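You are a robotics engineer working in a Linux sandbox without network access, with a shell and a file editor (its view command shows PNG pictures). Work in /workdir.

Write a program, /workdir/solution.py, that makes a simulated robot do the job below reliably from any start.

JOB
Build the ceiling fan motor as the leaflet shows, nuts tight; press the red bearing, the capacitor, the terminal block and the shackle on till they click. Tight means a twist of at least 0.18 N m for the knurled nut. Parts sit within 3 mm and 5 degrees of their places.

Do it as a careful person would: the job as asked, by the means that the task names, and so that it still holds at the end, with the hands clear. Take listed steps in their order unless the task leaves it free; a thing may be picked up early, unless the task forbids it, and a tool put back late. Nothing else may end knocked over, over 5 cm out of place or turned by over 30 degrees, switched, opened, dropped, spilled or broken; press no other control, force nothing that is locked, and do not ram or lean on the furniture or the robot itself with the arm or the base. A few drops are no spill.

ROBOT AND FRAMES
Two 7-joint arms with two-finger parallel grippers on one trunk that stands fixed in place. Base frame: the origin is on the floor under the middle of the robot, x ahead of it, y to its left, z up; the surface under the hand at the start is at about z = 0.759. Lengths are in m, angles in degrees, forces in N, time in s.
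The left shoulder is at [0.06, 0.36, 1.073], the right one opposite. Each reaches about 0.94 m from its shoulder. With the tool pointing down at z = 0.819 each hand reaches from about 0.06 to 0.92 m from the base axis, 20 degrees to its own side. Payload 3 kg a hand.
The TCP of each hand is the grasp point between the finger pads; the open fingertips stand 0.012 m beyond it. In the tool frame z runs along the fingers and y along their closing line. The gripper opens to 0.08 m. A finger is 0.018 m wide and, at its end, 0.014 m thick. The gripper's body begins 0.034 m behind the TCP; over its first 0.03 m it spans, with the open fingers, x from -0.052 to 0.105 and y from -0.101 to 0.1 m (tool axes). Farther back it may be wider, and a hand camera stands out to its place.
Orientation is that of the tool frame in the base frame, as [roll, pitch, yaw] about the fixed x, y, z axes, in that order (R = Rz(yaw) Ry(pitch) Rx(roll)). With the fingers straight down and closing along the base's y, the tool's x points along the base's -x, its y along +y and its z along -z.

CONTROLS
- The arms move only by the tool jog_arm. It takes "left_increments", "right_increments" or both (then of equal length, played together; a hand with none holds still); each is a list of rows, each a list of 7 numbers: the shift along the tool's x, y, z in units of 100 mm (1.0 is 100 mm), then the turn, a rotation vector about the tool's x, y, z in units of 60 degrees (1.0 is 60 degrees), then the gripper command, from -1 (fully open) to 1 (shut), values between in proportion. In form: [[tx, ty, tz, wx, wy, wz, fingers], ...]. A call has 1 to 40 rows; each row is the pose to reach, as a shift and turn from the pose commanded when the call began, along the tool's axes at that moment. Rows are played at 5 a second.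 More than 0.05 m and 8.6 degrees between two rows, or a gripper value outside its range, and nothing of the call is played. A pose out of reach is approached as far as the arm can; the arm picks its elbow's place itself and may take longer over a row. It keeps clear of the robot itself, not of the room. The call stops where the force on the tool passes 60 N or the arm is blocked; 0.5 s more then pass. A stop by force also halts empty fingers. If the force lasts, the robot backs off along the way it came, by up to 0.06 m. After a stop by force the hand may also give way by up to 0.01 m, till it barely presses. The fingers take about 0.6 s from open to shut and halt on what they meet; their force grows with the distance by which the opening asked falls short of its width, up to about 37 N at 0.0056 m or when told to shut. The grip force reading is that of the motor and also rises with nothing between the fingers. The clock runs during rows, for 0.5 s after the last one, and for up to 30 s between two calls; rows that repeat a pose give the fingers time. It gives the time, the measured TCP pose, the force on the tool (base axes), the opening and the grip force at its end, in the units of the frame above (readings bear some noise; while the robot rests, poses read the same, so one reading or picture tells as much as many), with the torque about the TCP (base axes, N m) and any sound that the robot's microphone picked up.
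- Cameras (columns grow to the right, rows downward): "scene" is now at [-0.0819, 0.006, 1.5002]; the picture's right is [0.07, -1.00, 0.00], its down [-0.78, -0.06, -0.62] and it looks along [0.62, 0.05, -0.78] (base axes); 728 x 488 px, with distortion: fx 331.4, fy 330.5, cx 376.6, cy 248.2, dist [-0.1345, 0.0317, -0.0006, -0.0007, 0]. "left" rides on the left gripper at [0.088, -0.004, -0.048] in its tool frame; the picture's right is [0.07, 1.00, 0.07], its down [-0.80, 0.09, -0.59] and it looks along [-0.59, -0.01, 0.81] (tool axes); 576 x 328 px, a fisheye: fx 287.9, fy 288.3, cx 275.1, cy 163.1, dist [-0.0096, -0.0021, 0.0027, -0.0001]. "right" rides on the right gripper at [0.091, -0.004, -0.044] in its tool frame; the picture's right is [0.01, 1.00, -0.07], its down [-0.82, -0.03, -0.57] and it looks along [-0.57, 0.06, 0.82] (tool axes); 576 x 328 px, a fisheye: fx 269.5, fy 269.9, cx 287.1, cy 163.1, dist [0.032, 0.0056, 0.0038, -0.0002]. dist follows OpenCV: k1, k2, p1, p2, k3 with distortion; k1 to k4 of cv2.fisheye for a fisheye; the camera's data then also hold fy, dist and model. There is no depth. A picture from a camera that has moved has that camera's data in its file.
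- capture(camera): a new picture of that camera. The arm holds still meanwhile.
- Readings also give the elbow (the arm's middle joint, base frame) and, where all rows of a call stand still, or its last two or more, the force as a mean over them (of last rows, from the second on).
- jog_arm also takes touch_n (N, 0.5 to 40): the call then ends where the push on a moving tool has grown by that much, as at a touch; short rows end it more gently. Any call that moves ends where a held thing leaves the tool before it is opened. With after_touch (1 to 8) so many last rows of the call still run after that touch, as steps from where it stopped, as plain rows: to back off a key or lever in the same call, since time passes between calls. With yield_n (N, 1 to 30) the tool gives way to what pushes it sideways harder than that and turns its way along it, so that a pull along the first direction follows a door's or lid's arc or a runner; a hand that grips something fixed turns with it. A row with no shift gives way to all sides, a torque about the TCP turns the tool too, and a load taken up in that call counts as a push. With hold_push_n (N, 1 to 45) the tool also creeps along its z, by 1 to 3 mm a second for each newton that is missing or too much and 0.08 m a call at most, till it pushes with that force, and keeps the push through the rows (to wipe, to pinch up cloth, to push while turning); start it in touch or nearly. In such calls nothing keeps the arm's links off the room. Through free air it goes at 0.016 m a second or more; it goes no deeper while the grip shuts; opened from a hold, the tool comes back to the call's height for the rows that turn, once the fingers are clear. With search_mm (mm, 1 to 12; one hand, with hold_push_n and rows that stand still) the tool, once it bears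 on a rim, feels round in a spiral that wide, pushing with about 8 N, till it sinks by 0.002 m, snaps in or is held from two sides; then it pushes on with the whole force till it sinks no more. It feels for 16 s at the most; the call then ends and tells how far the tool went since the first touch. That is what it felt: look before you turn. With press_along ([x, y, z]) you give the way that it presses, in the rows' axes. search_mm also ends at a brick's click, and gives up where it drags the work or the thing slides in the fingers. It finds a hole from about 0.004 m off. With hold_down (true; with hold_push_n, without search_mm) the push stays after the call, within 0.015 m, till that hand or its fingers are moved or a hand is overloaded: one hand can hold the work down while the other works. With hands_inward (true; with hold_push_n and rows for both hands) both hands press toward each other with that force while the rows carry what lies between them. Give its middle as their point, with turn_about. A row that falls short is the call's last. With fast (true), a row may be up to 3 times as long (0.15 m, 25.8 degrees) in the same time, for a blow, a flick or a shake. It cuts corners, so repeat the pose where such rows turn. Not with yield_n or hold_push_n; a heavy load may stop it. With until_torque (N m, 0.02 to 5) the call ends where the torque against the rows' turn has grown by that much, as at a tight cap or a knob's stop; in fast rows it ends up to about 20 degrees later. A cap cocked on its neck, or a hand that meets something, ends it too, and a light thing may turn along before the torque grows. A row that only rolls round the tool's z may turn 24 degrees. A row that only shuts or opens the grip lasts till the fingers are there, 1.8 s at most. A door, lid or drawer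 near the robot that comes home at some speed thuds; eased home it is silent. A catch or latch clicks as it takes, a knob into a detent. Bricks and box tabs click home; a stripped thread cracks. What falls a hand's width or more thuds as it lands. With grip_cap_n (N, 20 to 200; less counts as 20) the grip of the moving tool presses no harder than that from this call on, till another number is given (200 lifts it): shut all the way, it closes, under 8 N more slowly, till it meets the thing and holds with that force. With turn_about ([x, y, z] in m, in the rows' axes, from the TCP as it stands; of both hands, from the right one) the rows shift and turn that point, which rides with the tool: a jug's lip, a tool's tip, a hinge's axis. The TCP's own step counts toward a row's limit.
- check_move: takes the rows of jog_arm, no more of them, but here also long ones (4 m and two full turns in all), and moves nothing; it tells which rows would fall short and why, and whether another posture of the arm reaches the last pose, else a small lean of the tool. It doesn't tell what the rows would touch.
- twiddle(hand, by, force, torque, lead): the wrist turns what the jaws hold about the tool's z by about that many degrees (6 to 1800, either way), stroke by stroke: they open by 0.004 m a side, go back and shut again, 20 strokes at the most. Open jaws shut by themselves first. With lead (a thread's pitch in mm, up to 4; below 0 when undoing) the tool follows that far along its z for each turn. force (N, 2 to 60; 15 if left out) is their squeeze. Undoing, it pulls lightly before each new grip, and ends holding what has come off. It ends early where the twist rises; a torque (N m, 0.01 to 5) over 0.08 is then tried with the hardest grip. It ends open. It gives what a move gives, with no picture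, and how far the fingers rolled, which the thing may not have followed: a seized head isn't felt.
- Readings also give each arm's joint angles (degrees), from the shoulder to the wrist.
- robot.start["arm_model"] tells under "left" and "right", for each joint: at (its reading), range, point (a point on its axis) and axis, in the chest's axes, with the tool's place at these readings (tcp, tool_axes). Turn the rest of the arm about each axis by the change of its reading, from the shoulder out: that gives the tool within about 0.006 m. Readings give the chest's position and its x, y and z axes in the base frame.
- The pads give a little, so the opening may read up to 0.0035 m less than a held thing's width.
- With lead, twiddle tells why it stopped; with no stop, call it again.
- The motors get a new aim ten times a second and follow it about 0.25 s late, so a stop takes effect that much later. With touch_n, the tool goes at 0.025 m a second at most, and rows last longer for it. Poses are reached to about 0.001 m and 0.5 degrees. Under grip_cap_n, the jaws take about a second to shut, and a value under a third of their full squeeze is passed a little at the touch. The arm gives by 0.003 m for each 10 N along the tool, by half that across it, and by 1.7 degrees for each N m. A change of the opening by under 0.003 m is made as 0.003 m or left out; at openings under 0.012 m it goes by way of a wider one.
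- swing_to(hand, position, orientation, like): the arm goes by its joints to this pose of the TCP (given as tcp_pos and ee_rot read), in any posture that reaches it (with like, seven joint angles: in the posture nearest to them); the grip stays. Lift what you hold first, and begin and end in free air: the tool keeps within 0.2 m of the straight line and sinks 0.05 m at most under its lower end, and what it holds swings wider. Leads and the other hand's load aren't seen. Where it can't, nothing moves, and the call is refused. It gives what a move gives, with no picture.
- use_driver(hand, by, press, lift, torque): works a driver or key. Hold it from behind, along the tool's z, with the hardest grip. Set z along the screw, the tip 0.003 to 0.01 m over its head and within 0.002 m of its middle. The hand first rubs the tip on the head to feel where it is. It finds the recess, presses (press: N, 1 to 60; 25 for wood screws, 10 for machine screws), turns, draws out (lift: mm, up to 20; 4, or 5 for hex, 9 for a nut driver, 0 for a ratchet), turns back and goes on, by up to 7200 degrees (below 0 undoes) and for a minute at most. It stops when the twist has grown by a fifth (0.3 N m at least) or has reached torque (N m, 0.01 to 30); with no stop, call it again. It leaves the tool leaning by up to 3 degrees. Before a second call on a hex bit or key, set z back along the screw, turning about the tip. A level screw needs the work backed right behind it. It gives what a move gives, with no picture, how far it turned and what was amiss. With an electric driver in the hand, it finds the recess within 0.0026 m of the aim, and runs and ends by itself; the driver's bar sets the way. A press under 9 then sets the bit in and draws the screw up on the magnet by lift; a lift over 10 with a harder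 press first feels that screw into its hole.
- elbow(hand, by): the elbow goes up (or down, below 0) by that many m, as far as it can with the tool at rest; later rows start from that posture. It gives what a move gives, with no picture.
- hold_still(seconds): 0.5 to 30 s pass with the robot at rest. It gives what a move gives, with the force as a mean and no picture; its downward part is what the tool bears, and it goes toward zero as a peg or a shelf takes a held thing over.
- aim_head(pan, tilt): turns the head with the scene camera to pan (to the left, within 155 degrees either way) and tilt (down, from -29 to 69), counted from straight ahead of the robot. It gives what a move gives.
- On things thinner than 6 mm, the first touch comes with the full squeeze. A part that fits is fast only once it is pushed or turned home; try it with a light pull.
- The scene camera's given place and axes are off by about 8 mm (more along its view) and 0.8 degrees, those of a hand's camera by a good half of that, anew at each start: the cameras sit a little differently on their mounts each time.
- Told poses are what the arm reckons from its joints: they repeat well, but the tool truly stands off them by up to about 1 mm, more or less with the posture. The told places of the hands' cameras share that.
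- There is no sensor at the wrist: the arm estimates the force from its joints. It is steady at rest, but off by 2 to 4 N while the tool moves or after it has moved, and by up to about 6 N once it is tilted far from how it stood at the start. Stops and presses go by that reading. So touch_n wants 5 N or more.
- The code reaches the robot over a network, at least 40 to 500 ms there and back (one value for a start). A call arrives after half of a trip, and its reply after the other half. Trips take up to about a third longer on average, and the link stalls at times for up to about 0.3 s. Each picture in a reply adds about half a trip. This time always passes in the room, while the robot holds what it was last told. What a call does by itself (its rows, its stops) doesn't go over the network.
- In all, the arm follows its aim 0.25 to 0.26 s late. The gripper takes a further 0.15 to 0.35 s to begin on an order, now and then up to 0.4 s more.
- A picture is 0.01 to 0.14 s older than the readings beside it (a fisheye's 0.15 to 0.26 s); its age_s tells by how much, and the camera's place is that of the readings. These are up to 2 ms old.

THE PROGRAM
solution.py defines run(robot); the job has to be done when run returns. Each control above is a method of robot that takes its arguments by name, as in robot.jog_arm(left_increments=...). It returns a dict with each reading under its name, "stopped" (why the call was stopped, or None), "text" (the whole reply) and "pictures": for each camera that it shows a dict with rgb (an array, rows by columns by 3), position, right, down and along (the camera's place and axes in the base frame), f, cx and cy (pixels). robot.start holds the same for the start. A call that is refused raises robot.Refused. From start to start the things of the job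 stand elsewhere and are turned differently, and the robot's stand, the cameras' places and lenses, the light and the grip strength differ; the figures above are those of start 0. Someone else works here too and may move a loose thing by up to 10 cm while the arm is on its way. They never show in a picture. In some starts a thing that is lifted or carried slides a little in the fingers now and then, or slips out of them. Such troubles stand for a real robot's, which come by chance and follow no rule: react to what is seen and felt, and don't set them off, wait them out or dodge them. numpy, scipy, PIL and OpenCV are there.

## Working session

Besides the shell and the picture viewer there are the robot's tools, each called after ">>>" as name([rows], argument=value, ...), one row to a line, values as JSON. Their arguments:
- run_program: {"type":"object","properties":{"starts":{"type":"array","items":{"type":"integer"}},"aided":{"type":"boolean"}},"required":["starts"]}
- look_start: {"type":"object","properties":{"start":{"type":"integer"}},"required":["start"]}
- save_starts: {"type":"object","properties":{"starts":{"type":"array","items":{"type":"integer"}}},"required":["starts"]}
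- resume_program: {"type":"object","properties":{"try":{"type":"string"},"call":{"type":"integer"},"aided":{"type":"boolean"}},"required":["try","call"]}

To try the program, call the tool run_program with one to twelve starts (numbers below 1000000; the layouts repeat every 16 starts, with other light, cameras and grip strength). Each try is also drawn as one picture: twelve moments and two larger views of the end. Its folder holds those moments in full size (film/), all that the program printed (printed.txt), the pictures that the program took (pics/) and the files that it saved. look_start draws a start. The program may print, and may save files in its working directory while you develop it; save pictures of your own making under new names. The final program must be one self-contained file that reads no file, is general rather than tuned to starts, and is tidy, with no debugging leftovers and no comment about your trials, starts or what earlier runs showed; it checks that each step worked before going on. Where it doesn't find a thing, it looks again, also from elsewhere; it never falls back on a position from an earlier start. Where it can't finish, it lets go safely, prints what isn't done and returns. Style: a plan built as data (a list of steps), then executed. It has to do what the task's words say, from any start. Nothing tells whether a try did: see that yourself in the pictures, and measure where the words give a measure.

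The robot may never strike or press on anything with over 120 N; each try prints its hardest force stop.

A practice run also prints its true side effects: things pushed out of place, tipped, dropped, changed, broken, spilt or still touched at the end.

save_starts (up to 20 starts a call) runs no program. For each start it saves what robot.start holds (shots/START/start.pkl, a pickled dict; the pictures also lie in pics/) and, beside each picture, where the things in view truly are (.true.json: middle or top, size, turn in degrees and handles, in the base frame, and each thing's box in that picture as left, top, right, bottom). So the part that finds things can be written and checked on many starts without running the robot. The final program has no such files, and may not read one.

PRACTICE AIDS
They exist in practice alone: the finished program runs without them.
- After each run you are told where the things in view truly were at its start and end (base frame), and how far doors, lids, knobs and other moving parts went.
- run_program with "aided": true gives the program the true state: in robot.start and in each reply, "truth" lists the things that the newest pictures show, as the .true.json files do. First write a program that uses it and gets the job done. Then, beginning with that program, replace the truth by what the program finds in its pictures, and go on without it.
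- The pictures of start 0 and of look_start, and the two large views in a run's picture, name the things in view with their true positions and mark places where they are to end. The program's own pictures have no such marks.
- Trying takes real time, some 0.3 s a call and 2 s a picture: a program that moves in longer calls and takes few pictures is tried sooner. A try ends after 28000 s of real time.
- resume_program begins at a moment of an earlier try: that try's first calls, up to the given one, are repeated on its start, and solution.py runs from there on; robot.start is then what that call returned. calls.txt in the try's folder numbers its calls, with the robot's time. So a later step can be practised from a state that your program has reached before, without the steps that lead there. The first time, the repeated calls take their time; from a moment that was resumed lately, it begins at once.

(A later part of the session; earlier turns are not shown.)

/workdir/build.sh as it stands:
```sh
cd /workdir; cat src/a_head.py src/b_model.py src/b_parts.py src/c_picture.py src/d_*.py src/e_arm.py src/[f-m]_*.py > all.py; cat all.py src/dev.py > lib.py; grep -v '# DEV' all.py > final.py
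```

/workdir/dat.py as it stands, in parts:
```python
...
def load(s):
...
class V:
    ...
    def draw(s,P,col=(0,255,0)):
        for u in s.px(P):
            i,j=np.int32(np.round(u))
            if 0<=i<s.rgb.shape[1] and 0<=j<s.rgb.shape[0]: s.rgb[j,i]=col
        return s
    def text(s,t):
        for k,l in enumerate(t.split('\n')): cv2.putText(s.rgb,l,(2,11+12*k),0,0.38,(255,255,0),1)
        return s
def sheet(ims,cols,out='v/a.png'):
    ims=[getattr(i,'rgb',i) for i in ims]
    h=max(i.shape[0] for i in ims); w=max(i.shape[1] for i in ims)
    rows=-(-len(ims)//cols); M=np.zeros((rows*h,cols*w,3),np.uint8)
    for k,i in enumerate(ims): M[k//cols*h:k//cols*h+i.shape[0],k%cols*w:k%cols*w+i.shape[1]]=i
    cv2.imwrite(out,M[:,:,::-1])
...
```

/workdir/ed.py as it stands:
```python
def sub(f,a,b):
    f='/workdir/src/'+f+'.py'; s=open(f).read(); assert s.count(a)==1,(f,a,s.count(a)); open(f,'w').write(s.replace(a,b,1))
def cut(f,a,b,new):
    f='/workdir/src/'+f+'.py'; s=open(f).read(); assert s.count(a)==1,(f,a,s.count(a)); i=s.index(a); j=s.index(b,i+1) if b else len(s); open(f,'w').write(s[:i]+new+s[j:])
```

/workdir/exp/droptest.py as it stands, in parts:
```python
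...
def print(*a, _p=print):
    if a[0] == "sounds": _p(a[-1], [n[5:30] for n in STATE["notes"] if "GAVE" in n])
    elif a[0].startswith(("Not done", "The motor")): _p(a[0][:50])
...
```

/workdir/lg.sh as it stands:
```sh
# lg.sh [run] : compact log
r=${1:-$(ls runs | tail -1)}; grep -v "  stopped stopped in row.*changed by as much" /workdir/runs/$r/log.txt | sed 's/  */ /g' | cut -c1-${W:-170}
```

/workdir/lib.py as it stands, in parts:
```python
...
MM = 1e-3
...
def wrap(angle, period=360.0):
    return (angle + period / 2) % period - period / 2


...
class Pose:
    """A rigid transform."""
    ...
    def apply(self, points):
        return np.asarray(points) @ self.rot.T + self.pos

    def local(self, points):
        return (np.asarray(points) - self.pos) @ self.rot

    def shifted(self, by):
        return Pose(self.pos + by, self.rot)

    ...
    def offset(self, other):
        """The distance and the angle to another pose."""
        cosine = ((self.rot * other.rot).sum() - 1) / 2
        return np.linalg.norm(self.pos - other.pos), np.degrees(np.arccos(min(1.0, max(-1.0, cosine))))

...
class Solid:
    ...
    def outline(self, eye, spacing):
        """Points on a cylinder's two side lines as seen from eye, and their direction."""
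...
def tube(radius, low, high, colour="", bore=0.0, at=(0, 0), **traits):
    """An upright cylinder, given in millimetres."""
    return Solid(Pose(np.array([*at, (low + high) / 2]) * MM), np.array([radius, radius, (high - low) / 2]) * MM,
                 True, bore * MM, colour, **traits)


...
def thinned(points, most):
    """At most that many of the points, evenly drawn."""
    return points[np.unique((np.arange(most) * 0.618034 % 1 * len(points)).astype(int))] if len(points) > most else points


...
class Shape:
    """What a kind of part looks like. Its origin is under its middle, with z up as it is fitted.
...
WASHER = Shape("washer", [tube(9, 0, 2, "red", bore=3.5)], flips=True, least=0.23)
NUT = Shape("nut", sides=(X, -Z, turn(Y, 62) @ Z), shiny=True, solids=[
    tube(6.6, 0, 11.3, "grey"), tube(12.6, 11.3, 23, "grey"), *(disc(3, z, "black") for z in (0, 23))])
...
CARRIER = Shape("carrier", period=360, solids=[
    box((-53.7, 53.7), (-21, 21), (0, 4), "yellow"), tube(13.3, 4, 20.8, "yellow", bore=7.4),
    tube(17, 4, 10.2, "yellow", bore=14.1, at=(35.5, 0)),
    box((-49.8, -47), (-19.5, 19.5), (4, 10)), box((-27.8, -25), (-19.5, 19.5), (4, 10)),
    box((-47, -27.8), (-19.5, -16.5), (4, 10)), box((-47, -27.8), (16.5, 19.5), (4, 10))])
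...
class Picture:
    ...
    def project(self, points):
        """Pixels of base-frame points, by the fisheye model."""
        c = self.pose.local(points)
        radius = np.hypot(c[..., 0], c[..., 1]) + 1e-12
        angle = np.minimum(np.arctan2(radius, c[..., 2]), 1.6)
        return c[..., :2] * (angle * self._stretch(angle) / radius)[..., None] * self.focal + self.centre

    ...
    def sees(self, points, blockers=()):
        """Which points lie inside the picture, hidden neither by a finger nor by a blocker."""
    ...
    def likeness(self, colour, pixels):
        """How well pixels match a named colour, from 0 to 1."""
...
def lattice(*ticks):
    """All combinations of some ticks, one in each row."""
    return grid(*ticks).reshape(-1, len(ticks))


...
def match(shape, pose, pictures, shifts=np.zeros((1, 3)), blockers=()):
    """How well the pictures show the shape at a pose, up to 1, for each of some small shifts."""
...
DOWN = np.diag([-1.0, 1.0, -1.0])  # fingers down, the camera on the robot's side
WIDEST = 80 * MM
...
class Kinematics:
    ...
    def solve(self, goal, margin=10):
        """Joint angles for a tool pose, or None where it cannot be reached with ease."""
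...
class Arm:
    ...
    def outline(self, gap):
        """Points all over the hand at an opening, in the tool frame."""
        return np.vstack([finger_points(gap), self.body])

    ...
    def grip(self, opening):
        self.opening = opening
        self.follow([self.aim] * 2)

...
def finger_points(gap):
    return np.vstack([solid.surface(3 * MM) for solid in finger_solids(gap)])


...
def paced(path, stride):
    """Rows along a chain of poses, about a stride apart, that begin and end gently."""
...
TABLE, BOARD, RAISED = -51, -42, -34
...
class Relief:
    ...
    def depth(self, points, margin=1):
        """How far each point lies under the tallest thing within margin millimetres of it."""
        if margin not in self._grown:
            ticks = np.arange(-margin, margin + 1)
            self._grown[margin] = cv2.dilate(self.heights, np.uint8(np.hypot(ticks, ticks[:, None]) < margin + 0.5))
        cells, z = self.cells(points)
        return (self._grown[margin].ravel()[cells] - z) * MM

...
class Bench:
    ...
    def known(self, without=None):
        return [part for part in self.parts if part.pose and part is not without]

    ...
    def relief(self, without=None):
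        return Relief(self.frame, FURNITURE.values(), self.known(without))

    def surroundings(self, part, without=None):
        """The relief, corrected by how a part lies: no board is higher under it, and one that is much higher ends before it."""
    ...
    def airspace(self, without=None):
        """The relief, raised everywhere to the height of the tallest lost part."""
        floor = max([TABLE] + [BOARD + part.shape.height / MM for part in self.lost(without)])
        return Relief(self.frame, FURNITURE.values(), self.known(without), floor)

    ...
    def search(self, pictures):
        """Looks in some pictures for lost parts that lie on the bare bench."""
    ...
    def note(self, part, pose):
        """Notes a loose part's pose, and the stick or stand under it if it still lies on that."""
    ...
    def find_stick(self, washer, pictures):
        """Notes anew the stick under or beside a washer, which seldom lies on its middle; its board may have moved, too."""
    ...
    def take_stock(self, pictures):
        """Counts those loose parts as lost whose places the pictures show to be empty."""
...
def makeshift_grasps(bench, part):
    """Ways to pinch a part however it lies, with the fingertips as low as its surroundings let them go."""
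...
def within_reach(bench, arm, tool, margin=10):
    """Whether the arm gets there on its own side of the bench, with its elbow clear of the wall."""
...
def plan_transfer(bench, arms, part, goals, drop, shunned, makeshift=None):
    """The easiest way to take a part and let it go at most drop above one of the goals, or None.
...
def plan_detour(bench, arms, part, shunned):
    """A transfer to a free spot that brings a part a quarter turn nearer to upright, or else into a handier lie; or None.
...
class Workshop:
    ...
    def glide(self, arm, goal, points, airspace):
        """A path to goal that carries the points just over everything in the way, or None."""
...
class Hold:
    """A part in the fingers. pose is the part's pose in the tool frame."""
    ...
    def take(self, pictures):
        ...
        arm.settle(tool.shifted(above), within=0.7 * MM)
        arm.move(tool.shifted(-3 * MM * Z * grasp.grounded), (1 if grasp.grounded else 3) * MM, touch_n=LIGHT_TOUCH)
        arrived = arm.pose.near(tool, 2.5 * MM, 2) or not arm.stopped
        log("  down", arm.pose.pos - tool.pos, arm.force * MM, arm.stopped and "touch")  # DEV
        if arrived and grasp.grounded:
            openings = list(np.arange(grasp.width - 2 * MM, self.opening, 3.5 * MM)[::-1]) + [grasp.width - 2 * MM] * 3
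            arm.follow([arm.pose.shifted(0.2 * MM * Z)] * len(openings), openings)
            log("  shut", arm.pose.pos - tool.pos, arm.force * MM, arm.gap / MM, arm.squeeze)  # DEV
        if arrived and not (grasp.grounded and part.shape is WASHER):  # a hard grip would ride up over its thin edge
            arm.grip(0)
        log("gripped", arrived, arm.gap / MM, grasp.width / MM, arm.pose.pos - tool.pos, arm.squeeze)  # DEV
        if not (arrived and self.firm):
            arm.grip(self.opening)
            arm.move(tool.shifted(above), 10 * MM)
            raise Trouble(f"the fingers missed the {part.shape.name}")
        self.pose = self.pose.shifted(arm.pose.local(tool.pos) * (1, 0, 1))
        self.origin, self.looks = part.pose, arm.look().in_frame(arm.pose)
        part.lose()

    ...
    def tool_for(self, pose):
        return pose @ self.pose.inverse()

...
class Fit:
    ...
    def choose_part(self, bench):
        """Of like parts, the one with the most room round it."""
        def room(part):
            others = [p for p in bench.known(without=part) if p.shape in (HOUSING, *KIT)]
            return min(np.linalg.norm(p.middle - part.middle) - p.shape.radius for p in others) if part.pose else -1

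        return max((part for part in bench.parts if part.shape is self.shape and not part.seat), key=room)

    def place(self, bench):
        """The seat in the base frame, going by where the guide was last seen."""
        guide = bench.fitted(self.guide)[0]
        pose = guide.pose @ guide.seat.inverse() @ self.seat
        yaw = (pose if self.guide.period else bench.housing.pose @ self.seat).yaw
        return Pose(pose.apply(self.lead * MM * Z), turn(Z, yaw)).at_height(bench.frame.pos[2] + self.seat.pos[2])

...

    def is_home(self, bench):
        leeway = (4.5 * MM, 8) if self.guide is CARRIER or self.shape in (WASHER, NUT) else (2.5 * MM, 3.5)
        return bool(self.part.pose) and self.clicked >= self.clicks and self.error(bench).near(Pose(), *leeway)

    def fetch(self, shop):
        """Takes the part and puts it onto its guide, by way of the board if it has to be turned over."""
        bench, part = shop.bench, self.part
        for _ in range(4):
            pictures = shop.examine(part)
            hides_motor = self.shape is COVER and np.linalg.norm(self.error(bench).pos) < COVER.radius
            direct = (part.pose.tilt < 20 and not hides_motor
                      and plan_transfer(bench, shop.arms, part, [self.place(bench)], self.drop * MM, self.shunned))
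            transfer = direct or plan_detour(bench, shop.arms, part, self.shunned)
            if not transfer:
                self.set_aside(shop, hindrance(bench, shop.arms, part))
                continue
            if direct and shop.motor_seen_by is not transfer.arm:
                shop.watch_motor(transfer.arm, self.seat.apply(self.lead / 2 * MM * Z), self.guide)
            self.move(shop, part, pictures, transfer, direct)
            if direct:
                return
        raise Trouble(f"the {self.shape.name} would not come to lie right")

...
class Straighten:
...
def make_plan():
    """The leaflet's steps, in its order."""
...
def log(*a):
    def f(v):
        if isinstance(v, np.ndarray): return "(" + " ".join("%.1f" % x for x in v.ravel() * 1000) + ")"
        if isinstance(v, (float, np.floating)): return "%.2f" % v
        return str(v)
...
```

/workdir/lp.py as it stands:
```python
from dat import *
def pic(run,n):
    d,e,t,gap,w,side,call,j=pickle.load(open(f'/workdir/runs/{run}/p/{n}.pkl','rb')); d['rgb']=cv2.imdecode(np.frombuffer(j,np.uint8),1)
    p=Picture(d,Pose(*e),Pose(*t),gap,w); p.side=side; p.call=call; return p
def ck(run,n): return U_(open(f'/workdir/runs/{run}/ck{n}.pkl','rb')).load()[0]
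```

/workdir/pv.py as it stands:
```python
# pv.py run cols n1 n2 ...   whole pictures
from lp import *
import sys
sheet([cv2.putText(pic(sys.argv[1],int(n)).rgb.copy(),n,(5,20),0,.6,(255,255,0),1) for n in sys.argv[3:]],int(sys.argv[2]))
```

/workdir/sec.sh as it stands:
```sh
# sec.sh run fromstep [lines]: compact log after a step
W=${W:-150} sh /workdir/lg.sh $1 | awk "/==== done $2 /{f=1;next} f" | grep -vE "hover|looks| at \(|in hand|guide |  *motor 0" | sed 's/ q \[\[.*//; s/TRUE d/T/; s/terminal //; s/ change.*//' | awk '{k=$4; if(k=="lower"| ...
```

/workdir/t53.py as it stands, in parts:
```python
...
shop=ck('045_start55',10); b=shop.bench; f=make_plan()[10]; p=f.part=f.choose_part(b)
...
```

```bash
cd /workdir; sh sec.sh 050_start98 18 30 | cut -c1-130; echo; sh sec.sh 050_start95 12 36 | cut -c1-130; echo;  sh sec.sh 050_start94 17 14 | cut -c1-130
```

```text
1041 1799 p196 examine block 0.61 (434.9 -461.9 773.8) tilt 19.09 yaw 28.23
1041 1799 p196 found capacitor (511.5 -561.4 771.7) tilt 90.00 [0.16, 0.15, 0.61, 0.59, 0.07, 0.39]
1041 1799 p196 plan block right cost 14.26 pitch 45.00 open 34.60 yaws -246.30 -287.75 tilts 29.10 45.00 rise 0.00
1046 1811 p197 down (0.2 0.1 0.4) (0.7 0.9 1.2) None
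1047 1812 p197 gripped True 17.20 17.60 (0.2 0.2 0.4) 55.90
1052 1820 p198 lower 7 (0.4 0.1 3.6) F (1.0 2.9 1.8) 
1053 1820 p198 unload (0.9 2.9 1.8) (500.4 -377.4 768.8)
1063 1832 p200 examine block 0.77 (500.5 -376.6 777.5) tilt 0.00 yaw 162.38
1063 1832 p200 plan block right cost 10.13 pitch 15.00 open 48.40 yaws -17.62 -266.27 tilts 15.00 15.00 rise 0.00
1068 1839 p201 down (-0.0 0.7 -0.2) (1.5 0.2 3.0) None
1069 1841 p201 gripped True 31.00 31.40 (0.1 0.7 -0.1) 55.80
1078 1854 p203 lower 7 (0.3 0.1 1.5) F (0.3 0.2 6.4) 
1079 1856 p203 lower 20 (0.5 1.0 7.1) F (0.0 -0.7 16.8) 
1080 1858 p203 unload (0.5 -1.0 3.7) (513.0 57.9 867.7)
1081 1858 p203 unload (0.1 -0.7 2.8) (512.8 57.6 867.8)
1090 1869 p205 carrier 0.51 (0.7 -0.4 0.3) yaw -0.43 lean -3.00 
1090 1869 p205 inspect 0.51 0.53 (-1.7 0.2 2.3) tilt 3.72 yaw 0.35 
1090 1869 p205 carrier 0.50 (0.7 -0.3 -0.2) yaw -0.35 lean -3.00 
1095 1880 p205 press 8.00 0.97 (1.3 -0.3) (0.2 -0.3) (0.1 -0.7 -10.0) 
1096 1881 p205 press 10.80 0.77 (0.4 -1.7) (0.5 0.2) (0.1 -0.7 -10.0) 
1097 1882 p205 press 13.90 0.47 (-0.2 -2.0) (0.8 1.0) (0.1 -0.7 -10.0) 
1098 1883 p205 ~ ['heard: snap']
1098 1883 p205 press 14.80 -0.93 (-0.8 -0.6) (0.8 1.2) (0.1 -0.7 -10.0) heard: snap
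1106 1893 p207 carrier 0.46 (0.5 -0.9 0.3) yaw -0.25 lean -3.00 
1106 1893 p207 inspect 0.33 0.37 (-0.7 0.1 4.6) tilt 3.88 yaw 0.61 
1106 1893 p207 carrier 0.46 (0.4 0.1 0.3) yaw -0.39 lean -3.00 
1110 1902 p207 press 5.90 0.07 (0.4 0.4) (0.3 -0.5) (0.1 -0.7 -10.0) 
1118 1911 p209 carrier 0.48 (0.1 0.3 0.8) yaw -1.07 lean -3.00 
1118 1911 p209 inspect 0.36 0.44 (-2.2 -0.1 3.6) tilt 4.08 yaw 1.50 
1118 1911 p209 carrier 0.47 (0.4 -0.3 0.3) yaw -0.90 lean -3.00 

 595 882 p122 examine nut 0.53 (323.7 202.6 776.5) tilt 18.92 yaw -0.02
 595 882 p122 plan nut left cost 2.68 pitch 0.00 open 42.00 yaws -124.99 -102.77 tilts 18.92 0.00 rise 0.00
 600 890 p123 down (-0.3 0.3 -0.2) (-0.5 -0.4 2.9) None
 601 892 p123 gripped True 25.00 25.00 (-0.2 0.2 -0.3) 56.90
 615 908 p125 lower 7 (0.4 0.7 11.1) F (2.0 1.1 0.1) 
 617 911 p125 lower 7 (0.1 -1.3 13.6) F (2.1 -0.4 0.8) 
 619 914 p125 lower 7 (0.0 1.1 9.7) F (2.1 -1.1 0.1) 
  ...21  658 974 p125 lower 7 (-0.9 -0.4 2.7) F (2.5 -1.6 2.9) 
 659 975 p125 unload (2.7 -1.8 2.8) (322.3 198.5 766.4)
 661 978 p125 TROUBLE put on nut 2 the nut did not go in ['attempt', 'do', 'fetch', 'move', 'insert']
 668 989 p127 examine nut 0.59 (324.6 203.3 775.7) tilt 15.06 yaw 1.47
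 668 989 p127 plan nut left cost 4.05 pitch 0.00 open 42.00 yaws -314.45 -12.77 tilts 15.06 0.00 rise 0.00
 680 1008 p130 down (0.2 -0.1 0.3) (1.3 -1.6 2.5) None
 681 1009 p130 gripped True 25.10 25.00 (0.2 -0.1 0.3) 57.30
 692 1022 p132 lower 7 (0.1 -0.1 13.1) F (2.1 -1.2 1.1) 
 694 1024 p132 lower 7 (-0.2 0.5 13.1) F (1.4 -0.1 0.3) 
 696 1028 p132 lower 7 (0.5 0.2 13.3) F (3.0 -0.3 0.8) 
  ...21  735 1087 p132 lower 7 (0.8 0.9 1.8) F (3.1 -2.4 4.1) 
 736 1088 p132 unload (2.5 -2.3 -0.1) (324.7 201.5 765.5)
 738 1091 p132 TROUBLE put on nut 2 the nut did not go in ['attempt', 'do', 'fetch', 'move', 'insert']
 745 1101 p134 examine nut 0.54 (327.3 205.5 774.5) tilt 0.00 yaw 4.37
 745 1101 p134 plan nut left cost 2.86 pitch 15.00 open 42.00 yaws -42.96 -42.92 tilts 15.00 15.00 rise 0.00
 757 1119 p137 down (0.4 -0.3 0.6) (3.3 -0.7 2.0) None
 758 1121 p137 gripped True 24.60 25.00 (0.4 -0.3 0.6) 57.00
 765 1130 p139 lower 7 (0.2 -0.6 1.1) F (2.2 0.3 1.2) 
 766 1131 p139 unload (2.2 0.2 1.1) (405.7 65.3 829.9)
 775 1141 p141 inspect 0.60 0.61 (0.5 -0.1 0.6) tilt 2.41 yaw 0.09 
 775 1141 p141 ==== done 13 put on nut 2
 781 1149 p143 examine nut 0.56 (383.7 207.8 783.5) tilt 0.00 yaw -0.88
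 781 1149 p143 plan nut left cost 5.36 pitch 15.00 open 42.00 yaws -12.96 -12.94 tilts 15.00 15.00 rise 0.00
 786 1157 p144 down (-0.2 -0.2 0.4) (1.8 -1.0 3.3) None
 787 1159 p144 gripped True 24.40 25.00 (-0.2 -0.1 0.3) 57.30
 795 1169 p146 lower 7 (-0.3 -0.3 1.6) F (2.8 -1.8 1.8) 
 796 1170 p146 unload (0.4 -1.5 2.5) (534.8 81.5 830.4)
 805 1181 p148 inspect 0.61 0.62 (0.2 -0.3 0.4) tilt 2.84 yaw 0.45 
 805 1181 p148 ==== done 14 put on nut 3

1038 2008 p183 examine carrier 0.63 (445.2 -207.0 791.9) tilt 0.00 yaw -83.81
1038 2008 p183 plan carrier right cost 6.81 pitch 15.00 open 43.60 yaws -263.81 -268.63 tilts 15.00 15.00 rise 0.00
1043 2020 p184 down (-0.2 0.7 -0.2) (-1.8 2.6 -1.5) None
1044 2022 p184 gripped True 26.20 26.60 (-0.2 0.7 -0.2) 48.20
1049 2028 p186 SLID 0.56 (0.3 0.0 1.0) 0.00 0.47
1058 2047 p186 lower 20 (0.2 0.2 0.3) F (-3.0 1.6 0.8) 
1059 2048 p186 unload (-3.0 1.6 0.8) (501.6 14.8 869.0)
1068 2060 p188 inspect 0.49 0.51 (0.4 0.4 0.3) tilt 1.22 yaw -4.83 
1072 2071 p188 press 5.30 0.50 (-1.4 0.9) (0.4 0.8) (0.0 0.0 -10.0) 
1073 2072 p188 press 8.00 0.40 (-0.5 0.1) (0.4 0.9) (0.0 -0.0 -10.0) 
1074 2073 p188 press 13.60 0.30 (-1.9 0.7) (0.4 0.9) (0.0 0.0 -10.0) 
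  ...4 1075 2075 p188 press 15.70 0.30 (-2.5 0.2) (0.4 0.9) (0.0 0.0 -10.0) 
1084 2087 p190 inspect 0.41 0.49 (0.6 -0.1 0.7) tilt 0.91 yaw -4.70 
1088 2098 p190 press 8.00 0.50 (0.6 -0.5) (-0.1 0.3) (0.0 0.1 -10.0) 
```

```bash
cd /workdir; cat > e.py <<'E'
from ed import *
sub('i_hold','''        if arrived and not (grasp.grounded and part.shape is WASHER):  # a hard grip would ride up over its thin edge
            arm.grip(0)
''','''        if arrived and part.shape is not WASHER:
            arm.grip(0)
        elif arrived and not grasp.grounded:  # a harder grip would ride up over a washer's thin edge
            arm.grip(grasp.width - 3.2 * MM)
''')
cut('j_steps','    def is_home','    def fetch','''    def is_home(self, bench):
        if not self.part.pose or self.clicked < self.clicks:
            return False
        error, loose = self.error(bench), self.shape in (WASHER, NUT)
        distance, angle = (6 * MM, 8) if self.guide is CARRIER else (4.5 * MM, 8) if loose else (2.5 * MM, 3.5)
        askew = error.tilt if self.shape is CARRIER else error.offset(Pose())[1]  # the carrier is set straight later
        return np.linalg.norm(error.pos) <= distance and askew <= angle

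''')
E
PYTHONPATH=. python e.py; ./build.sh; cat t53.py; cat dr.sh; cat > t92.py <<'E'
from lp import *
import lib,os
os.environ['V']='1'
r='050_start93'; shop=ck(r,8); b=shop.bench; fr=b.frame
l=[l for l in open(f'runs/{r}/log.txt') if ' p105 examine' in l][0]; print(l)
import re
cur=np.array([float(x) for x in re.search(r'\((\S+) (\S+) (\S+)\)',l).groups()])*MM
w=min([p for p in b.parts if p.shape is WASHER and not p.seat],key=lambda p:np.linalg.norm(p.middle-cur) if p.pose else 0.03)
P=[pic(r,104),pic(r,105)]
b.note(w,Pose(cur-1*MM*Z,fr.rot)); b.take_stock(P); b.find_stick(w,P); b.search(P)
for p in b.known():
    if np.linalg.norm(p.middle-cur)<0.1: print(p.shape.name,(fr.local(p.middle)/MM).round())
print(plan_detour(b,shop.arms,w,[]))
E
python t92.py; python pv.py 050_start93 2 104 105
```

```text
from lp import *
import sys
shop=ck('045_start55',10); b=shop.bench; f=make_plan()[10]; p=f.part=f.choose_part(b)
b.parts=[q for q in b.parts if q.shape is not NUT and q.shape not in PROPS.values()]
spot=next(b.free_spots(p))
for x in eval(sys.argv[1]):
    row=''
    for y in [*range(260,70,-15),*range(60,-130,-30)]:
        if np.hypot(x,y)<103 or (x>126 and y>-32): row+=' '; continue
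        z=-42 if (y>120 or (abs(x)<100 and abs(y)<100)) else -51
        p.pose=b.frame@Pose(np.array([x,y,z])*MM)
        goals=[Pose(spot,turn(Z,a)) for a in (0,45,-45,90,-90)]
        t=plan_transfer(b,shop.arms,p,goals,8*MM,[],makeshift_grasps(b,p) or None) or (y<50 and plan_transfer(b,shop.arms,p,[g.shifted(-.55*Y) for g in goals],8*MM,[],makeshift_grasps(b,p) or None))
        row+='.s'[int(t.grasp.sweep!=0)] if t else 'X'
    print('%4d'%x,row,flush=True)
(OMP_NUM_THREADS=1 python t66.py 46 41 47 48 52n 47w 49w 49x 48b > o1.txt 2>&1 & OMP_NUM_THREADS=1 python t66.py 53n 52w 53w 49b 52b 52x 53x 53y 47b > o2.txt 2>&1; wait); cat o1.txt o2.txt
 518  964 p105 examine washer 0.64 (528.7 168.9 771.6) tilt 0.00 yaw -0.10 change (-0.0 0.2 -1.4)

   0    0 p0 stick 0.25 (7.4 -12.1 0.0)
washer [ 96. 145. -42.]
washer [ 96. 189. -41.]
washer [ 52. 186. -37.]
stick [ 25. 167. -35.]
stick [ 79. 210. -35.]
stick [ 34. 209. -35.]
stick [104. 133. -34.]
None
```

View /workdir/v/a.png

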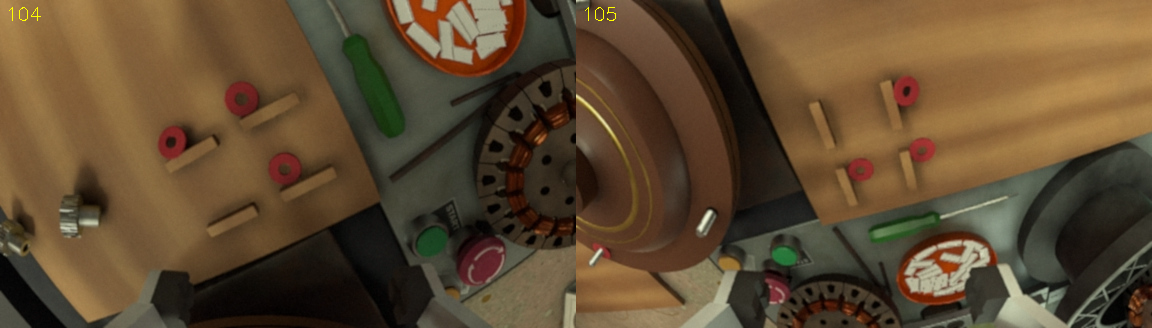

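```bash
cd /workdir; W=170 sh lg.sh 050_start93 | awk '/==== done 6 /{f=1} f' | head -34 | cut -c1-160; sed -n '/^ *43[0-9] /p;/^ *44[0-9] /p' runs/050_start93/calls.txt | cut -c1-120 | head -5; cat runs/050_start93/printed.txt | tail -3 | cut -c1-400
```

```text
 377 678 p76 ==== done 6 slide on the blue bearing q [[37, -2, 13, 141, -20, 32, 64], [-16, -15, 0, 144, 0, 51, -16]]
 385 692 p78 examine upper cover 0.61 (399.4 368.8 791.0) tilt 0.00 yaw 8.45 change (0.3 0.2 0.0)
 385 692 p78 plan upper cover left cost 7.96 pitch 45.00 open 63.00 yaws -36.55 -42.58 tilts 45.00 45.00 rise 0.00
 391 703 p80 motor 0.53 0.15 (438.4 20.5 814.0) 3.27
 391 703 p80 guide stator (-0.3 0.9 0.0) 0.06
 394 708 p81 hover 0.52 (0.2 -0.0 0.0) 0.04 (0.6 -0.1 0.0)
 396 713 p81 down (-0.4 -0.2 0.2) (0.0 -2.5 0.9) None
 397 715 p81 gripped True 44.40 46.00 (-0.4 -0.1 0.3) 32.90
 402 724 p83 SLID 0.06 (-9.5 0.0 9.6) 0.00 0.02
 406 736 p83 lower 7 (0.5 -0.2 0.3) F (-1.3 -3.6 -4.3) 
 407 737 p83 unload (-2.0 -3.3 -4.5) (400.8 368.2 771.4)
 409 740 p83 TROUBLE put on the upper cover the upper cover has shifted in the fingers ['attempt', 'do', 'fetch', 'move', 'insert', 'check']
 416 750 p85 examine upper cover 0.54 (396.6 371.4 791.0) tilt 0.00 yaw 7.92 change (-4.3 3.2 0.6)
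 416 750 p85 plan upper cover left cost 8.17 pitch 45.00 open 63.00 yaws -67.08 -71.73 tilts 45.00 45.00 rise 0.00
 419 757 p86 hover 0.56 (0.2 -0.1 0.0) -0.06 (0.3 -0.1 0.0)
 422 763 p86 down (-0.2 0.2 0.4) (0.0 -2.9 0.8) None
 423 765 p86 gripped True 44.40 46.00 (-0.1 0.1 0.5) 33.00
 428 774 p88 in hand 0.83 (0.0 0.0 0.0) 0.00 0.83
 436 799 p88 lower 7 (-0.2 -0.2 1.7) F (-1.3 -3.2 -4.6) 
 436 799 p88 at (-0.2 -0.2 1.7)
 437 800 p88 unload (-1.5 -3.3 -5.1) (438.6 20.2 816.7)
 447 817 p90 inspect 0.46 0.47 (0.1 -0.6 -0.4) tilt 0.34 yaw 0.16 
 447 817 p90 motor 0.37 0.16 (439.0 19.9 814.0) 2.78
 447 817 p90 guide stator (0.2 -0.3 0.0) -0.00
 447 817 p90 ==== done 7 put on the upper cover q [[1, -4, -1, 133, 0, 52, 1], [39, 2, -6, 136, 23, 42, -101]]
 454 832 p92 examine washer 0.17 (517.5 201.1 783.7) tilt 10.44 yaw -0.46 change (7.0 11.7 4.0)
 454 832 p92 found washer (477.0 165.7 776.2) tilt 27.52 [0.56, 0.55, 0.6, 0.59, 0.07, 0.07]
 461 847 p94 examine washer 0.61 (476.9 165.7 776.3) tilt 28.70 yaw 6.37 change (-0.0 -0.1 0.1)
 461 847 p94 missing nut [np.float64(0.0), np.float64(0.010904785038137944)]
 461 847 p94 missing washer [np.float64(0.002994171086208994), np.float64(0.01422972603379656)]
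 461 847 p94 missing washer [np.float64(0.004561127625367177), np.float64(0.00267425019324071)]
 461 847 p94 found nut (404.8 203.7 782.7) tilt 62.02 [0.33, 0.2, 0.26, 0.23, 0.22, 0.0]
 461 847 p94 found washer (482.9 208.1 776.5) tilt 26.51 [0.56, 0.59, 0.51, 0.61, 0.61, 0.61, 0.09]
 461 847 p94 found washer (528.8 168.7 773.0) tilt 0.00 [0.56, 0.59, 0.51, 0.61, 0.61, 0.61, 0.09]
430 777.3 s jog_arm
431 778.9 s jog_arm
432 780.4 s jog_arm
433 782.0 s jog_arm
434 783.5 s jog_arm
put on washer 2: there is no way to grip the washer
Not done: put on washer 2; put on washer 3; put on washer 4; put on nut 1; put on nut 2; put on nut 3; put on nut 4; tighten the nuts; slide on the collar; slide on the carrier; press on the terminal block; press on the capacitor; set the carrier straight; press on the shackle; see that the carrier is still straight
sounds 175:snap | notes ['39:NOTE height -0.10 (-1.1 2.0 9.2) ', '77:NOTE height 0.85 (-0.6 0.1 6.1) ', '200:NOTE spread 0.00 11.20 22.00 -1.30', '402:SLID 0.06 (-9.5 0.0 9.6) 0.00 0.02', '461:missing nut [np.float64(0.0), np.float64', '461:missing washer [np.float64(0.00299417108', '461:missing washer [np.float64(0.00456112762', '485:missing washer [np.float64(0.02013068675'] | maxF 39 pics 119 c
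```

```bash
cd /workdir; cat > t93.py <<'E'
from lp import *
r='050_start93'; shop=ck(r,6); b=shop.bench; fr=b.frame; f=make_plan()[6]; p=f.part=f.choose_part(b)
tr=plan_transfer(b,shop.arms,p,[f.place(b)],f.drop*MM,[]); arm=tr.arm
h=Hold(shop,p,tr); arm.aim=arm.pose=(p.pose@tr.grasp.tool).shifted(8*MM*Z); arm.angles=arm.kinematics.solve(arm.aim); arm.can_follow=lambda x:True
p.pose=None
points=np.vstack([arm.outline(h.grasp.width),h.pose.apply(p.shape.skin)])
path=shop.glide(arm,h.tool_for((f.place(b)@tr.spin).shifted(106*MM*Z)),points,b.airspace(without=p))
rel=b.relief()
for t in paced(path,22*MM): print((fr.local((t@h.pose).pos)/MM).round().astype(int),round(-rel.depth(t.apply(points),3).max()/MM),end='; ')
E
python t93.py; python pv.py 050_start93 2 82 83 87 88; sed -n '/^ *39[6-9] /p;/^ *40[0-6] /p' runs/050_start93/calls.txt | cut -c1-150
```

```text
[-23 351 -29] 13; [-23 351 -18] 24; [-23 351   0] 42; [-17 343  19] 61; [-10 335  35] 76; [ -4 325  51] 92; [  2 316  67] 85; [  8 306  83] 101; [ 17 287  89] 106; [ 24 269  89] 97; [ 30 250  89] 35; [ 35 230  89] 35; [ 39 213 102] 98; [ 41 192 102] 97; [ 42 171 102] 89; [ 42 150 102] 75; [ 40 129 103] 73; [ 38 110 113] 61; [ 34  88 113] 12; [ 28  68 112] 13; [ 22  48 112] 18; [ 14  28 108] 15; [  7  13 108] 16; [  3   3 108] 16; [  1  -1 108] 16; [  1  -1 108] 16; 396 712.6 s jog_arm
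397 714.8 s jog_arm
398 715.2 s capture
399 717.1 s jog_arm
400 717.6 s check_move
401 723.7 s jog_arm
402 724.2 s capture
403 726.1 s jog_arm
404 726.5 s check_move
405 732.5 s jog_arm
406 735.5 s jog_arm
```

View /workdir/v/a.png

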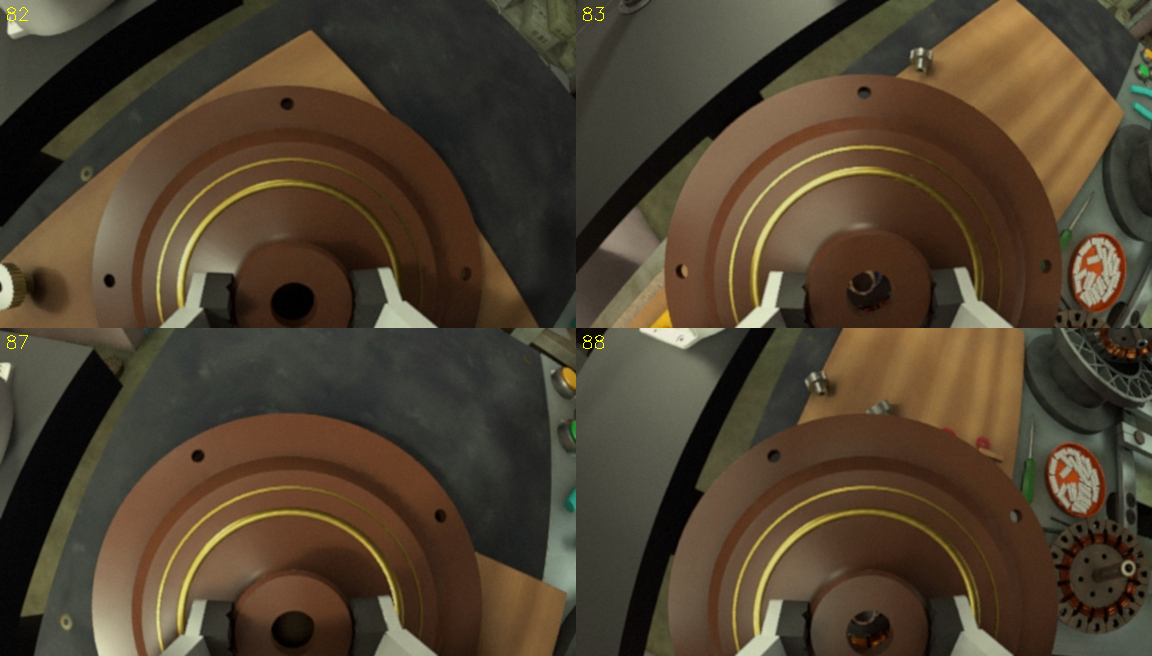

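```bash
cd /workdir; cat > t94.py <<'E'
from lp import *
r='050_start96'; shop=ck(r,8); b=shop.bench; fr=b.frame; f=make_plan()[8]; w=f.choose_part(b)
b.note(w,Pose(np.array([601.9,85.1,760.1])*MM,fr.rot)); print(fr.local(w.middle)/MM)
G=makeshift_grasps(b,w); print(len(G)); cr=b.surroundings(w); cl=b.surroundings(w,without=w)
for g in G:
    t=w.pose@g.tool
    for arm in shop.arms[1:]:
        h=t.apply(arm.outline(min(WIDEST,g.width+2*(abs(g.sweep)+3.5*MM)))); d=cr.depth(h,1)
        print(round(wrap(t.yaw-fr.yaw-180)),round(g.sweep/MM),round(d.max()/MM,1),(fr.local(h[d.argmax()])/MM).round(),within_reach(b,arm,t,2))
t=Pose(w.pose.pos+12.5*MM*Z+27*MM*fr.rot[:,1],fr.rot@DOWN)
for pts in (finger_points(80*MM),shop.arms[1].body):
    h=t.apply(pts); d=cl.depth(h,1); print(d.max()/MM,fr.local(h[d.argmax()])/MM)
E
python t94.py; python pv.py 050_start96 2 110 111
```

```text
[115.37010698 132.46485544 -47.5       ]
0
-2.9999999999999574 [124.37010698 105.46485544 -48.        ]
86.0 [169.37010698 151.32199829   6.        ]
```

View /workdir/v/a.png

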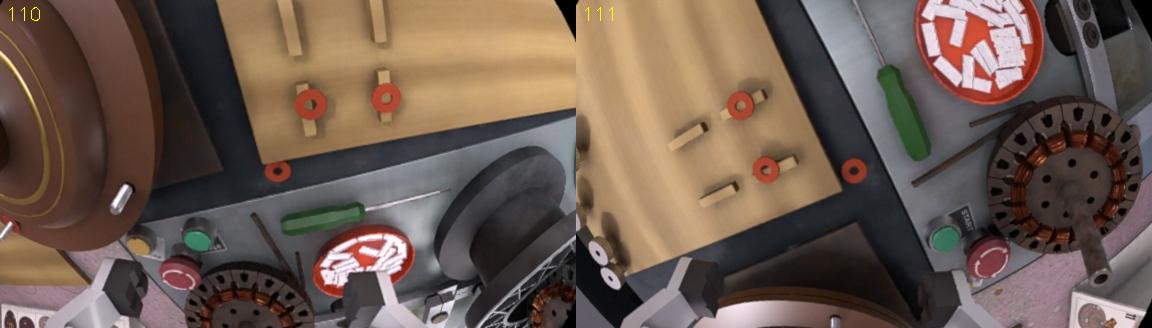

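```bash
cd /workdir; grep -l "wedge pusher" src_04*/f_bench.py; ls shots | head -20 | tr '\n' ' '; python - <<'E'
import json,glob,pickle,numpy as np
from lp import *
B=pickle.load(open('data/B.pkl','rb'))
for s in range(16):
    seen={}
    for f in glob.glob(f'shots/{s}/pics/*.true.json')+glob.glob(f'shots/{s}/*.true.json'):
        t=json.load(open(f)); t=t['things'] if isinstance(t,dict) else t
        for x in t: seen[x['name']]=x
    if s==0: print(list(seen))
    if s in B:
        fr=Pose(*B[s])
        for n,x in seen.items():
            if 'wedge' in n or 'driver' in n: print(s,n,(fr.local(x['centre'])/MM).round(),x.get('size'),x.get('yaw'),x.get('tilt'))
E
```

```text
src_041/f_bench.py
src_043/f_bench.py
src_045/f_bench.py
src_048/f_bench.py
0 1 10 11 12 13 14 15 16 17 18 2 21 3 32 34 4 41 43 47 ['rotor ring', 'rewound stator', 'brass spacer', 'blue sealed bearing', 'upper motor cover', 'red fibre washer', 'black nylon collar', 'capacitor carrier', 'red sealed bearing', 'knurled nut']
```

```bash
cd /workdir; cat > t95.py <<'E'
from lp import *
ims=[]
for r,ns in (('050_start96',(110,111,108,109)),('050_start70',(93,94,96,97)),('050_start93',(104,105,100,101))):
    fr=ck(r,1).bench.frame
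    for n in ns:
        p=pic(r,n); v=V(p,fr.apply(np.array([160,150,-10])*MM),0.1,300,1.3)
        v.draw(fr.apply(lattice((149,171),(148,171),np.arange(-51,92,3))*MM)); v.draw(fr.apply(lattice([135],np.arange(0,300,2),[-51])*MM),(0,255,255)); ims.append(v.text(r[-2:]+' %d'%n).rgb)
sheet(ims,4)
E
python t95.py
```

```text
(no output)
```

View /workdir/v/a.png

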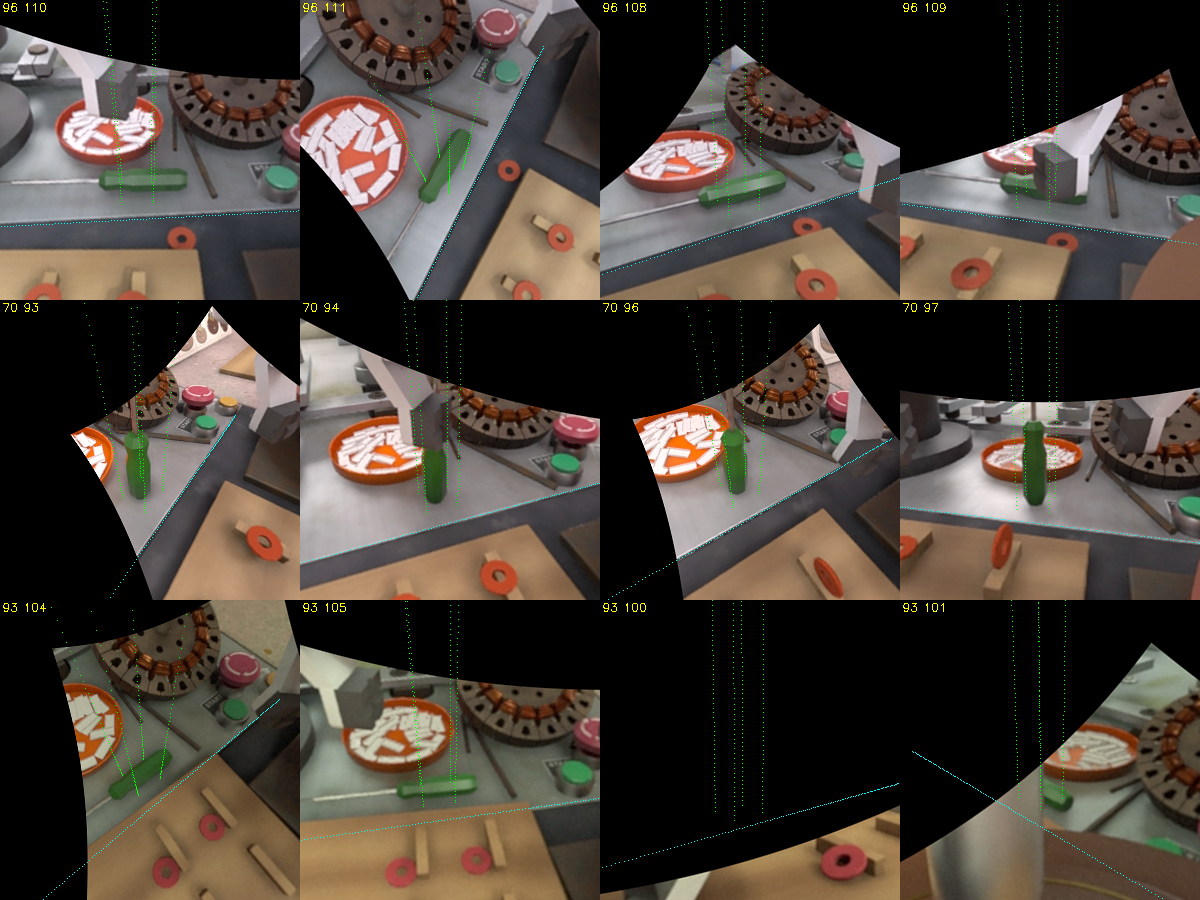

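```bash
cd /workdir; cat > t96.py <<'E'
from lp import *
import glob,re
H=Shape("h",[tube(7,0,52,"green")])
ims=[]
for r in sorted(glob.glob('runs/04[589]_*')+glob.glob('runs/050_*')):
    r=r[5:]
    try: fr=ck(r,1).bench.frame
    except Exception as e: continue
    n=int(re.search(r' p(\d+) ==== done 1 ',open(f'runs/{r}/log.txt').read())[1])
    P=[pic(r,k) for k in range(n-13,n+1)]
    pose=fr@Pose(np.array([160,159.5,TABLE])*MM); skin=pose.apply(thinned(H.skin,60)); t=np.arange(-4,5)*MM
    W=[p for p in P if p.sees(skin).mean()>.85 and np.linalg.norm(p.pose.pos-pose.pos)<0.45]
    sc=[(round(float(match(H,pose,[p],lattice(t,t,[0])).max()),2),round(float(p.likeness('green',p.project(pose.apply(np.outer(np.arange(25,48,2),Z)*MM))).mean()),2)) for p in W]
    print(r[-2:],[round(float(np.linalg.norm(p.pose.pos-pose.pos)),2) for p in W],sc)
    p=min(W,key=lambda p:np.linalg.norm(p.pose.pos-pose.pos)); ims.append(V(p,pose.apply(.03*Z),.09,125,1.3).text(r[-2:]).rgb)
sheet(ims,10)
E
python t96.py
```

```text
55 [0.44, 0.34, 0.32, 0.38] [(0.26, 1.0), (0.18, 0.17), (0.09, 0.0), (0.07, 0.0)]
56 [0.42, 0.34, 0.32] [(0.0, 0.0), (0.0, 0.0), (0.0, 0.0)]
57 [0.34, 0.34, 0.4] [(0.0, 0.0), (0.0, 0.0), (0.0, 0.0)]
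58 [0.42, 0.33, 0.32, 0.41] [(0.0, 0.0), (0.0, 0.0), (0.0, 0.0), (0.0, 0.0)]
59 [0.42, 0.35, 0.32] [(0.0, 0.0), (0.01, 0.0), (0.01, 0.0)]
60 [0.42, 0.34, 0.31, 0.4] [(0.47, 1.0), (0.62, 1.0), (0.62, 1.0), (0.54, 1.0)]
61 [0.41, 0.33, 0.31, 0.4] [(0.0, 0.0), (0.0, 0.0), (0.0, 0.0), (0.0, 0.0)]
62 [0.43, 0.34] [(0.0, 0.0), (0.0, 0.0)]
63 [0.43, 0.33, 0.32, 0.38] [(0.0, 0.0), (0.0, 0.0), (0.0, 0.0), (0.0, 0.0)]
64 [0.42, 0.33, 0.32, 0.4] [(0.0, 0.02), (0.0, 0.02), (0.0, 0.0), (0.0, 0.0)]
66 [0.43, 0.34, 0.32, 0.4] [(0.54, 1.0), (0.56, 1.0), (0.61, 1.0), (0.55, 1.0)]
67 [0.42, 0.34] [(0.44, 1.0), (0.59, 1.0)]
65 [0.41, 0.36, 0.32] [(0.0, 0.0), (0.0, 0.0), (0.0, 0.0)]
68 [0.43, 0.34, 0.32] [(0.0, 0.0), (0.0, 0.0), (0.0, 0.01)]
69 [0.44, 0.36, 0.32, 0.42] [(0.46, 1.0), (0.47, 1.0), (0.5, 1.0), (0.49, 1.0)]
70 [0.42, 0.34, 0.31, 0.4] [(0.64, 1.0), (0.6, 1.0), (0.64, 1.0), (0.58, 1.0)]
71 [0.41, 0.33, 0.33, 0.39] [(0.31, 0.95), (0.07, 0.0), (0.08, 0.0), (0.04, 0.0)]
72 [0.43, 0.34, 0.41] [(0.0, 0.0), (0.0, 0.0), (0.0, 0.0)]
73 [0.44, 0.34, 0.34] [(0.0, 0.0), (0.0, 0.0), (0.0, 0.0)]
74 [0.42, 0.33, 0.31, 0.39] [(0.0, 0.05), (0.0, 0.0), (0.0, 0.03), (0.0, 0.0)]
75 [0.36, 0.34] [(0.0, 0.0), (0.0, 0.0)]
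76 [0.42, 0.34, 0.32] [(0.41, 1.0), (0.49, 1.0), (0.54, 1.0)]
77 [0.42, 0.34, 0.31, 0.4] [(0.0, 0.0), (0.0, 0.0), (0.0, 0.0), (0.0, 0.0)]
78 [0.42, 0.34, 0.31, 0.4] [(0.0, 0.0), (0.0, 0.0), (0.0, 0.0), (0.0, 0.0)]
70 [0.42, 0.34, 0.31, 0.4] [(0.68, 1.0), (0.6, 1.0), (0.63, 1.0), (0.58, 1.0)]
73 [0.42, 0.34, 0.34] [(0.0, 0.0), (0.0, 0.0), (0.0, 0.0)]
79 [0.43, 0.34, 0.31, 0.4] [(0.0, 0.0), (0.0, 0.0), (0.0, 0.0), (0.0, 0.0)]
80 [0.42, 0.33, 0.32, 0.4] [(0.0, 0.08), (0.0, 0.09), (0.0, 0.0), (0.0, 0.0)]
81 [0.42, 0.36, 0.34] [(0.0, 0.0), (0.0, 0.0), (0.0, 0.0)]
82 [0.43, 0.34] [(0.61, 0.98), (0.62, 1.0)]
83 [0.43, 0.34, 0.31] [(0.44, 1.0), (0.54, 1.0), (0.53, 1.0)]
84 [0.41, 0.33, 0.3, 0.39] [(0.0, 0.07), (0.0, 0.09), (0.0, 0.14), (0.0, 0.0)]
85 [0.43, 0.36] [(0.43, 1.0), (0.44, 1.0)]
86 [0.43, 0.33, 0.31, 0.4] [(0.61, 0.98), (0.61, 1.0), (0.52, 1.0), (0.48, 1.0)]
87 [0.42, 0.34, 0.32] [(0.23, 0.9), (0.06, 0.0), (0.08, 0.0)]
88 [0.41, 0.33, 0.31, 0.39] [(0.0, 0.07), (0.0, 0.02), (0.0, 0.07), (0.0, 0.0)]
70 [0.42, 0.34, 0.32, 0.41] [(0.69, 1.0), (0.6, 1.0), (0.58, 1.0), (0.53, 1.0)]
73 [0.44, 0.34, 0.34] [(0.0, 0.0), (0.0, 0.0), (0.0, 0.0)]
89 [0.43, 0.35, 0.33, 0.41] [(0.0, 0.0), (0.0, 0.0), (0.0, 0.0), (0.0, 0.0)]
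90 [0.43, 0.34] [(0.0, 0.0), (0.0, 0.0)]
91 [0.44, 0.36, 0.32] [(0.0, 0.0), (0.0, 0.0), (0.0, 0.0)]
92 [0.42, 0.33, 0.31, 0.39] [(0.4, 1.0), (0.52, 1.0), (0.52, 1.0), (0.5, 1.0)]
93 [0.42, 0.33, 0.31, 0.4] [(0.0, 0.0), (0.0, 0.0), (0.0, 0.0), (0.0, 0.0)]
94 [0.43, 0.33, 0.32, 0.37] [(0.0, 0.02), (0.0, 0.01), (0.0, 0.0), (0.0, 0.0)]
95 [0.43, 0.34, 0.31, 0.4] [(0.0, 0.0), (0.01, 0.01), (0.0, 0.0), (0.0, 0.0)]
96 [0.41, 0.33, 0.33, 0.41] [(0.0, 0.08), (0.0, 0.06), (0.0, 0.0), (0.0, 0.0)]
97 [0.43, 0.35, 0.33, 0.41] [(0.0, 0.0), (0.0, 0.0), (0.0, 0.0), (0.0, 0.0)]
98 [0.44, 0.34, 0.34, 0.39] [(0.52, 1.0), (0.54, 1.0), (0.56, 1.0), (0.55, 1.0)]
```

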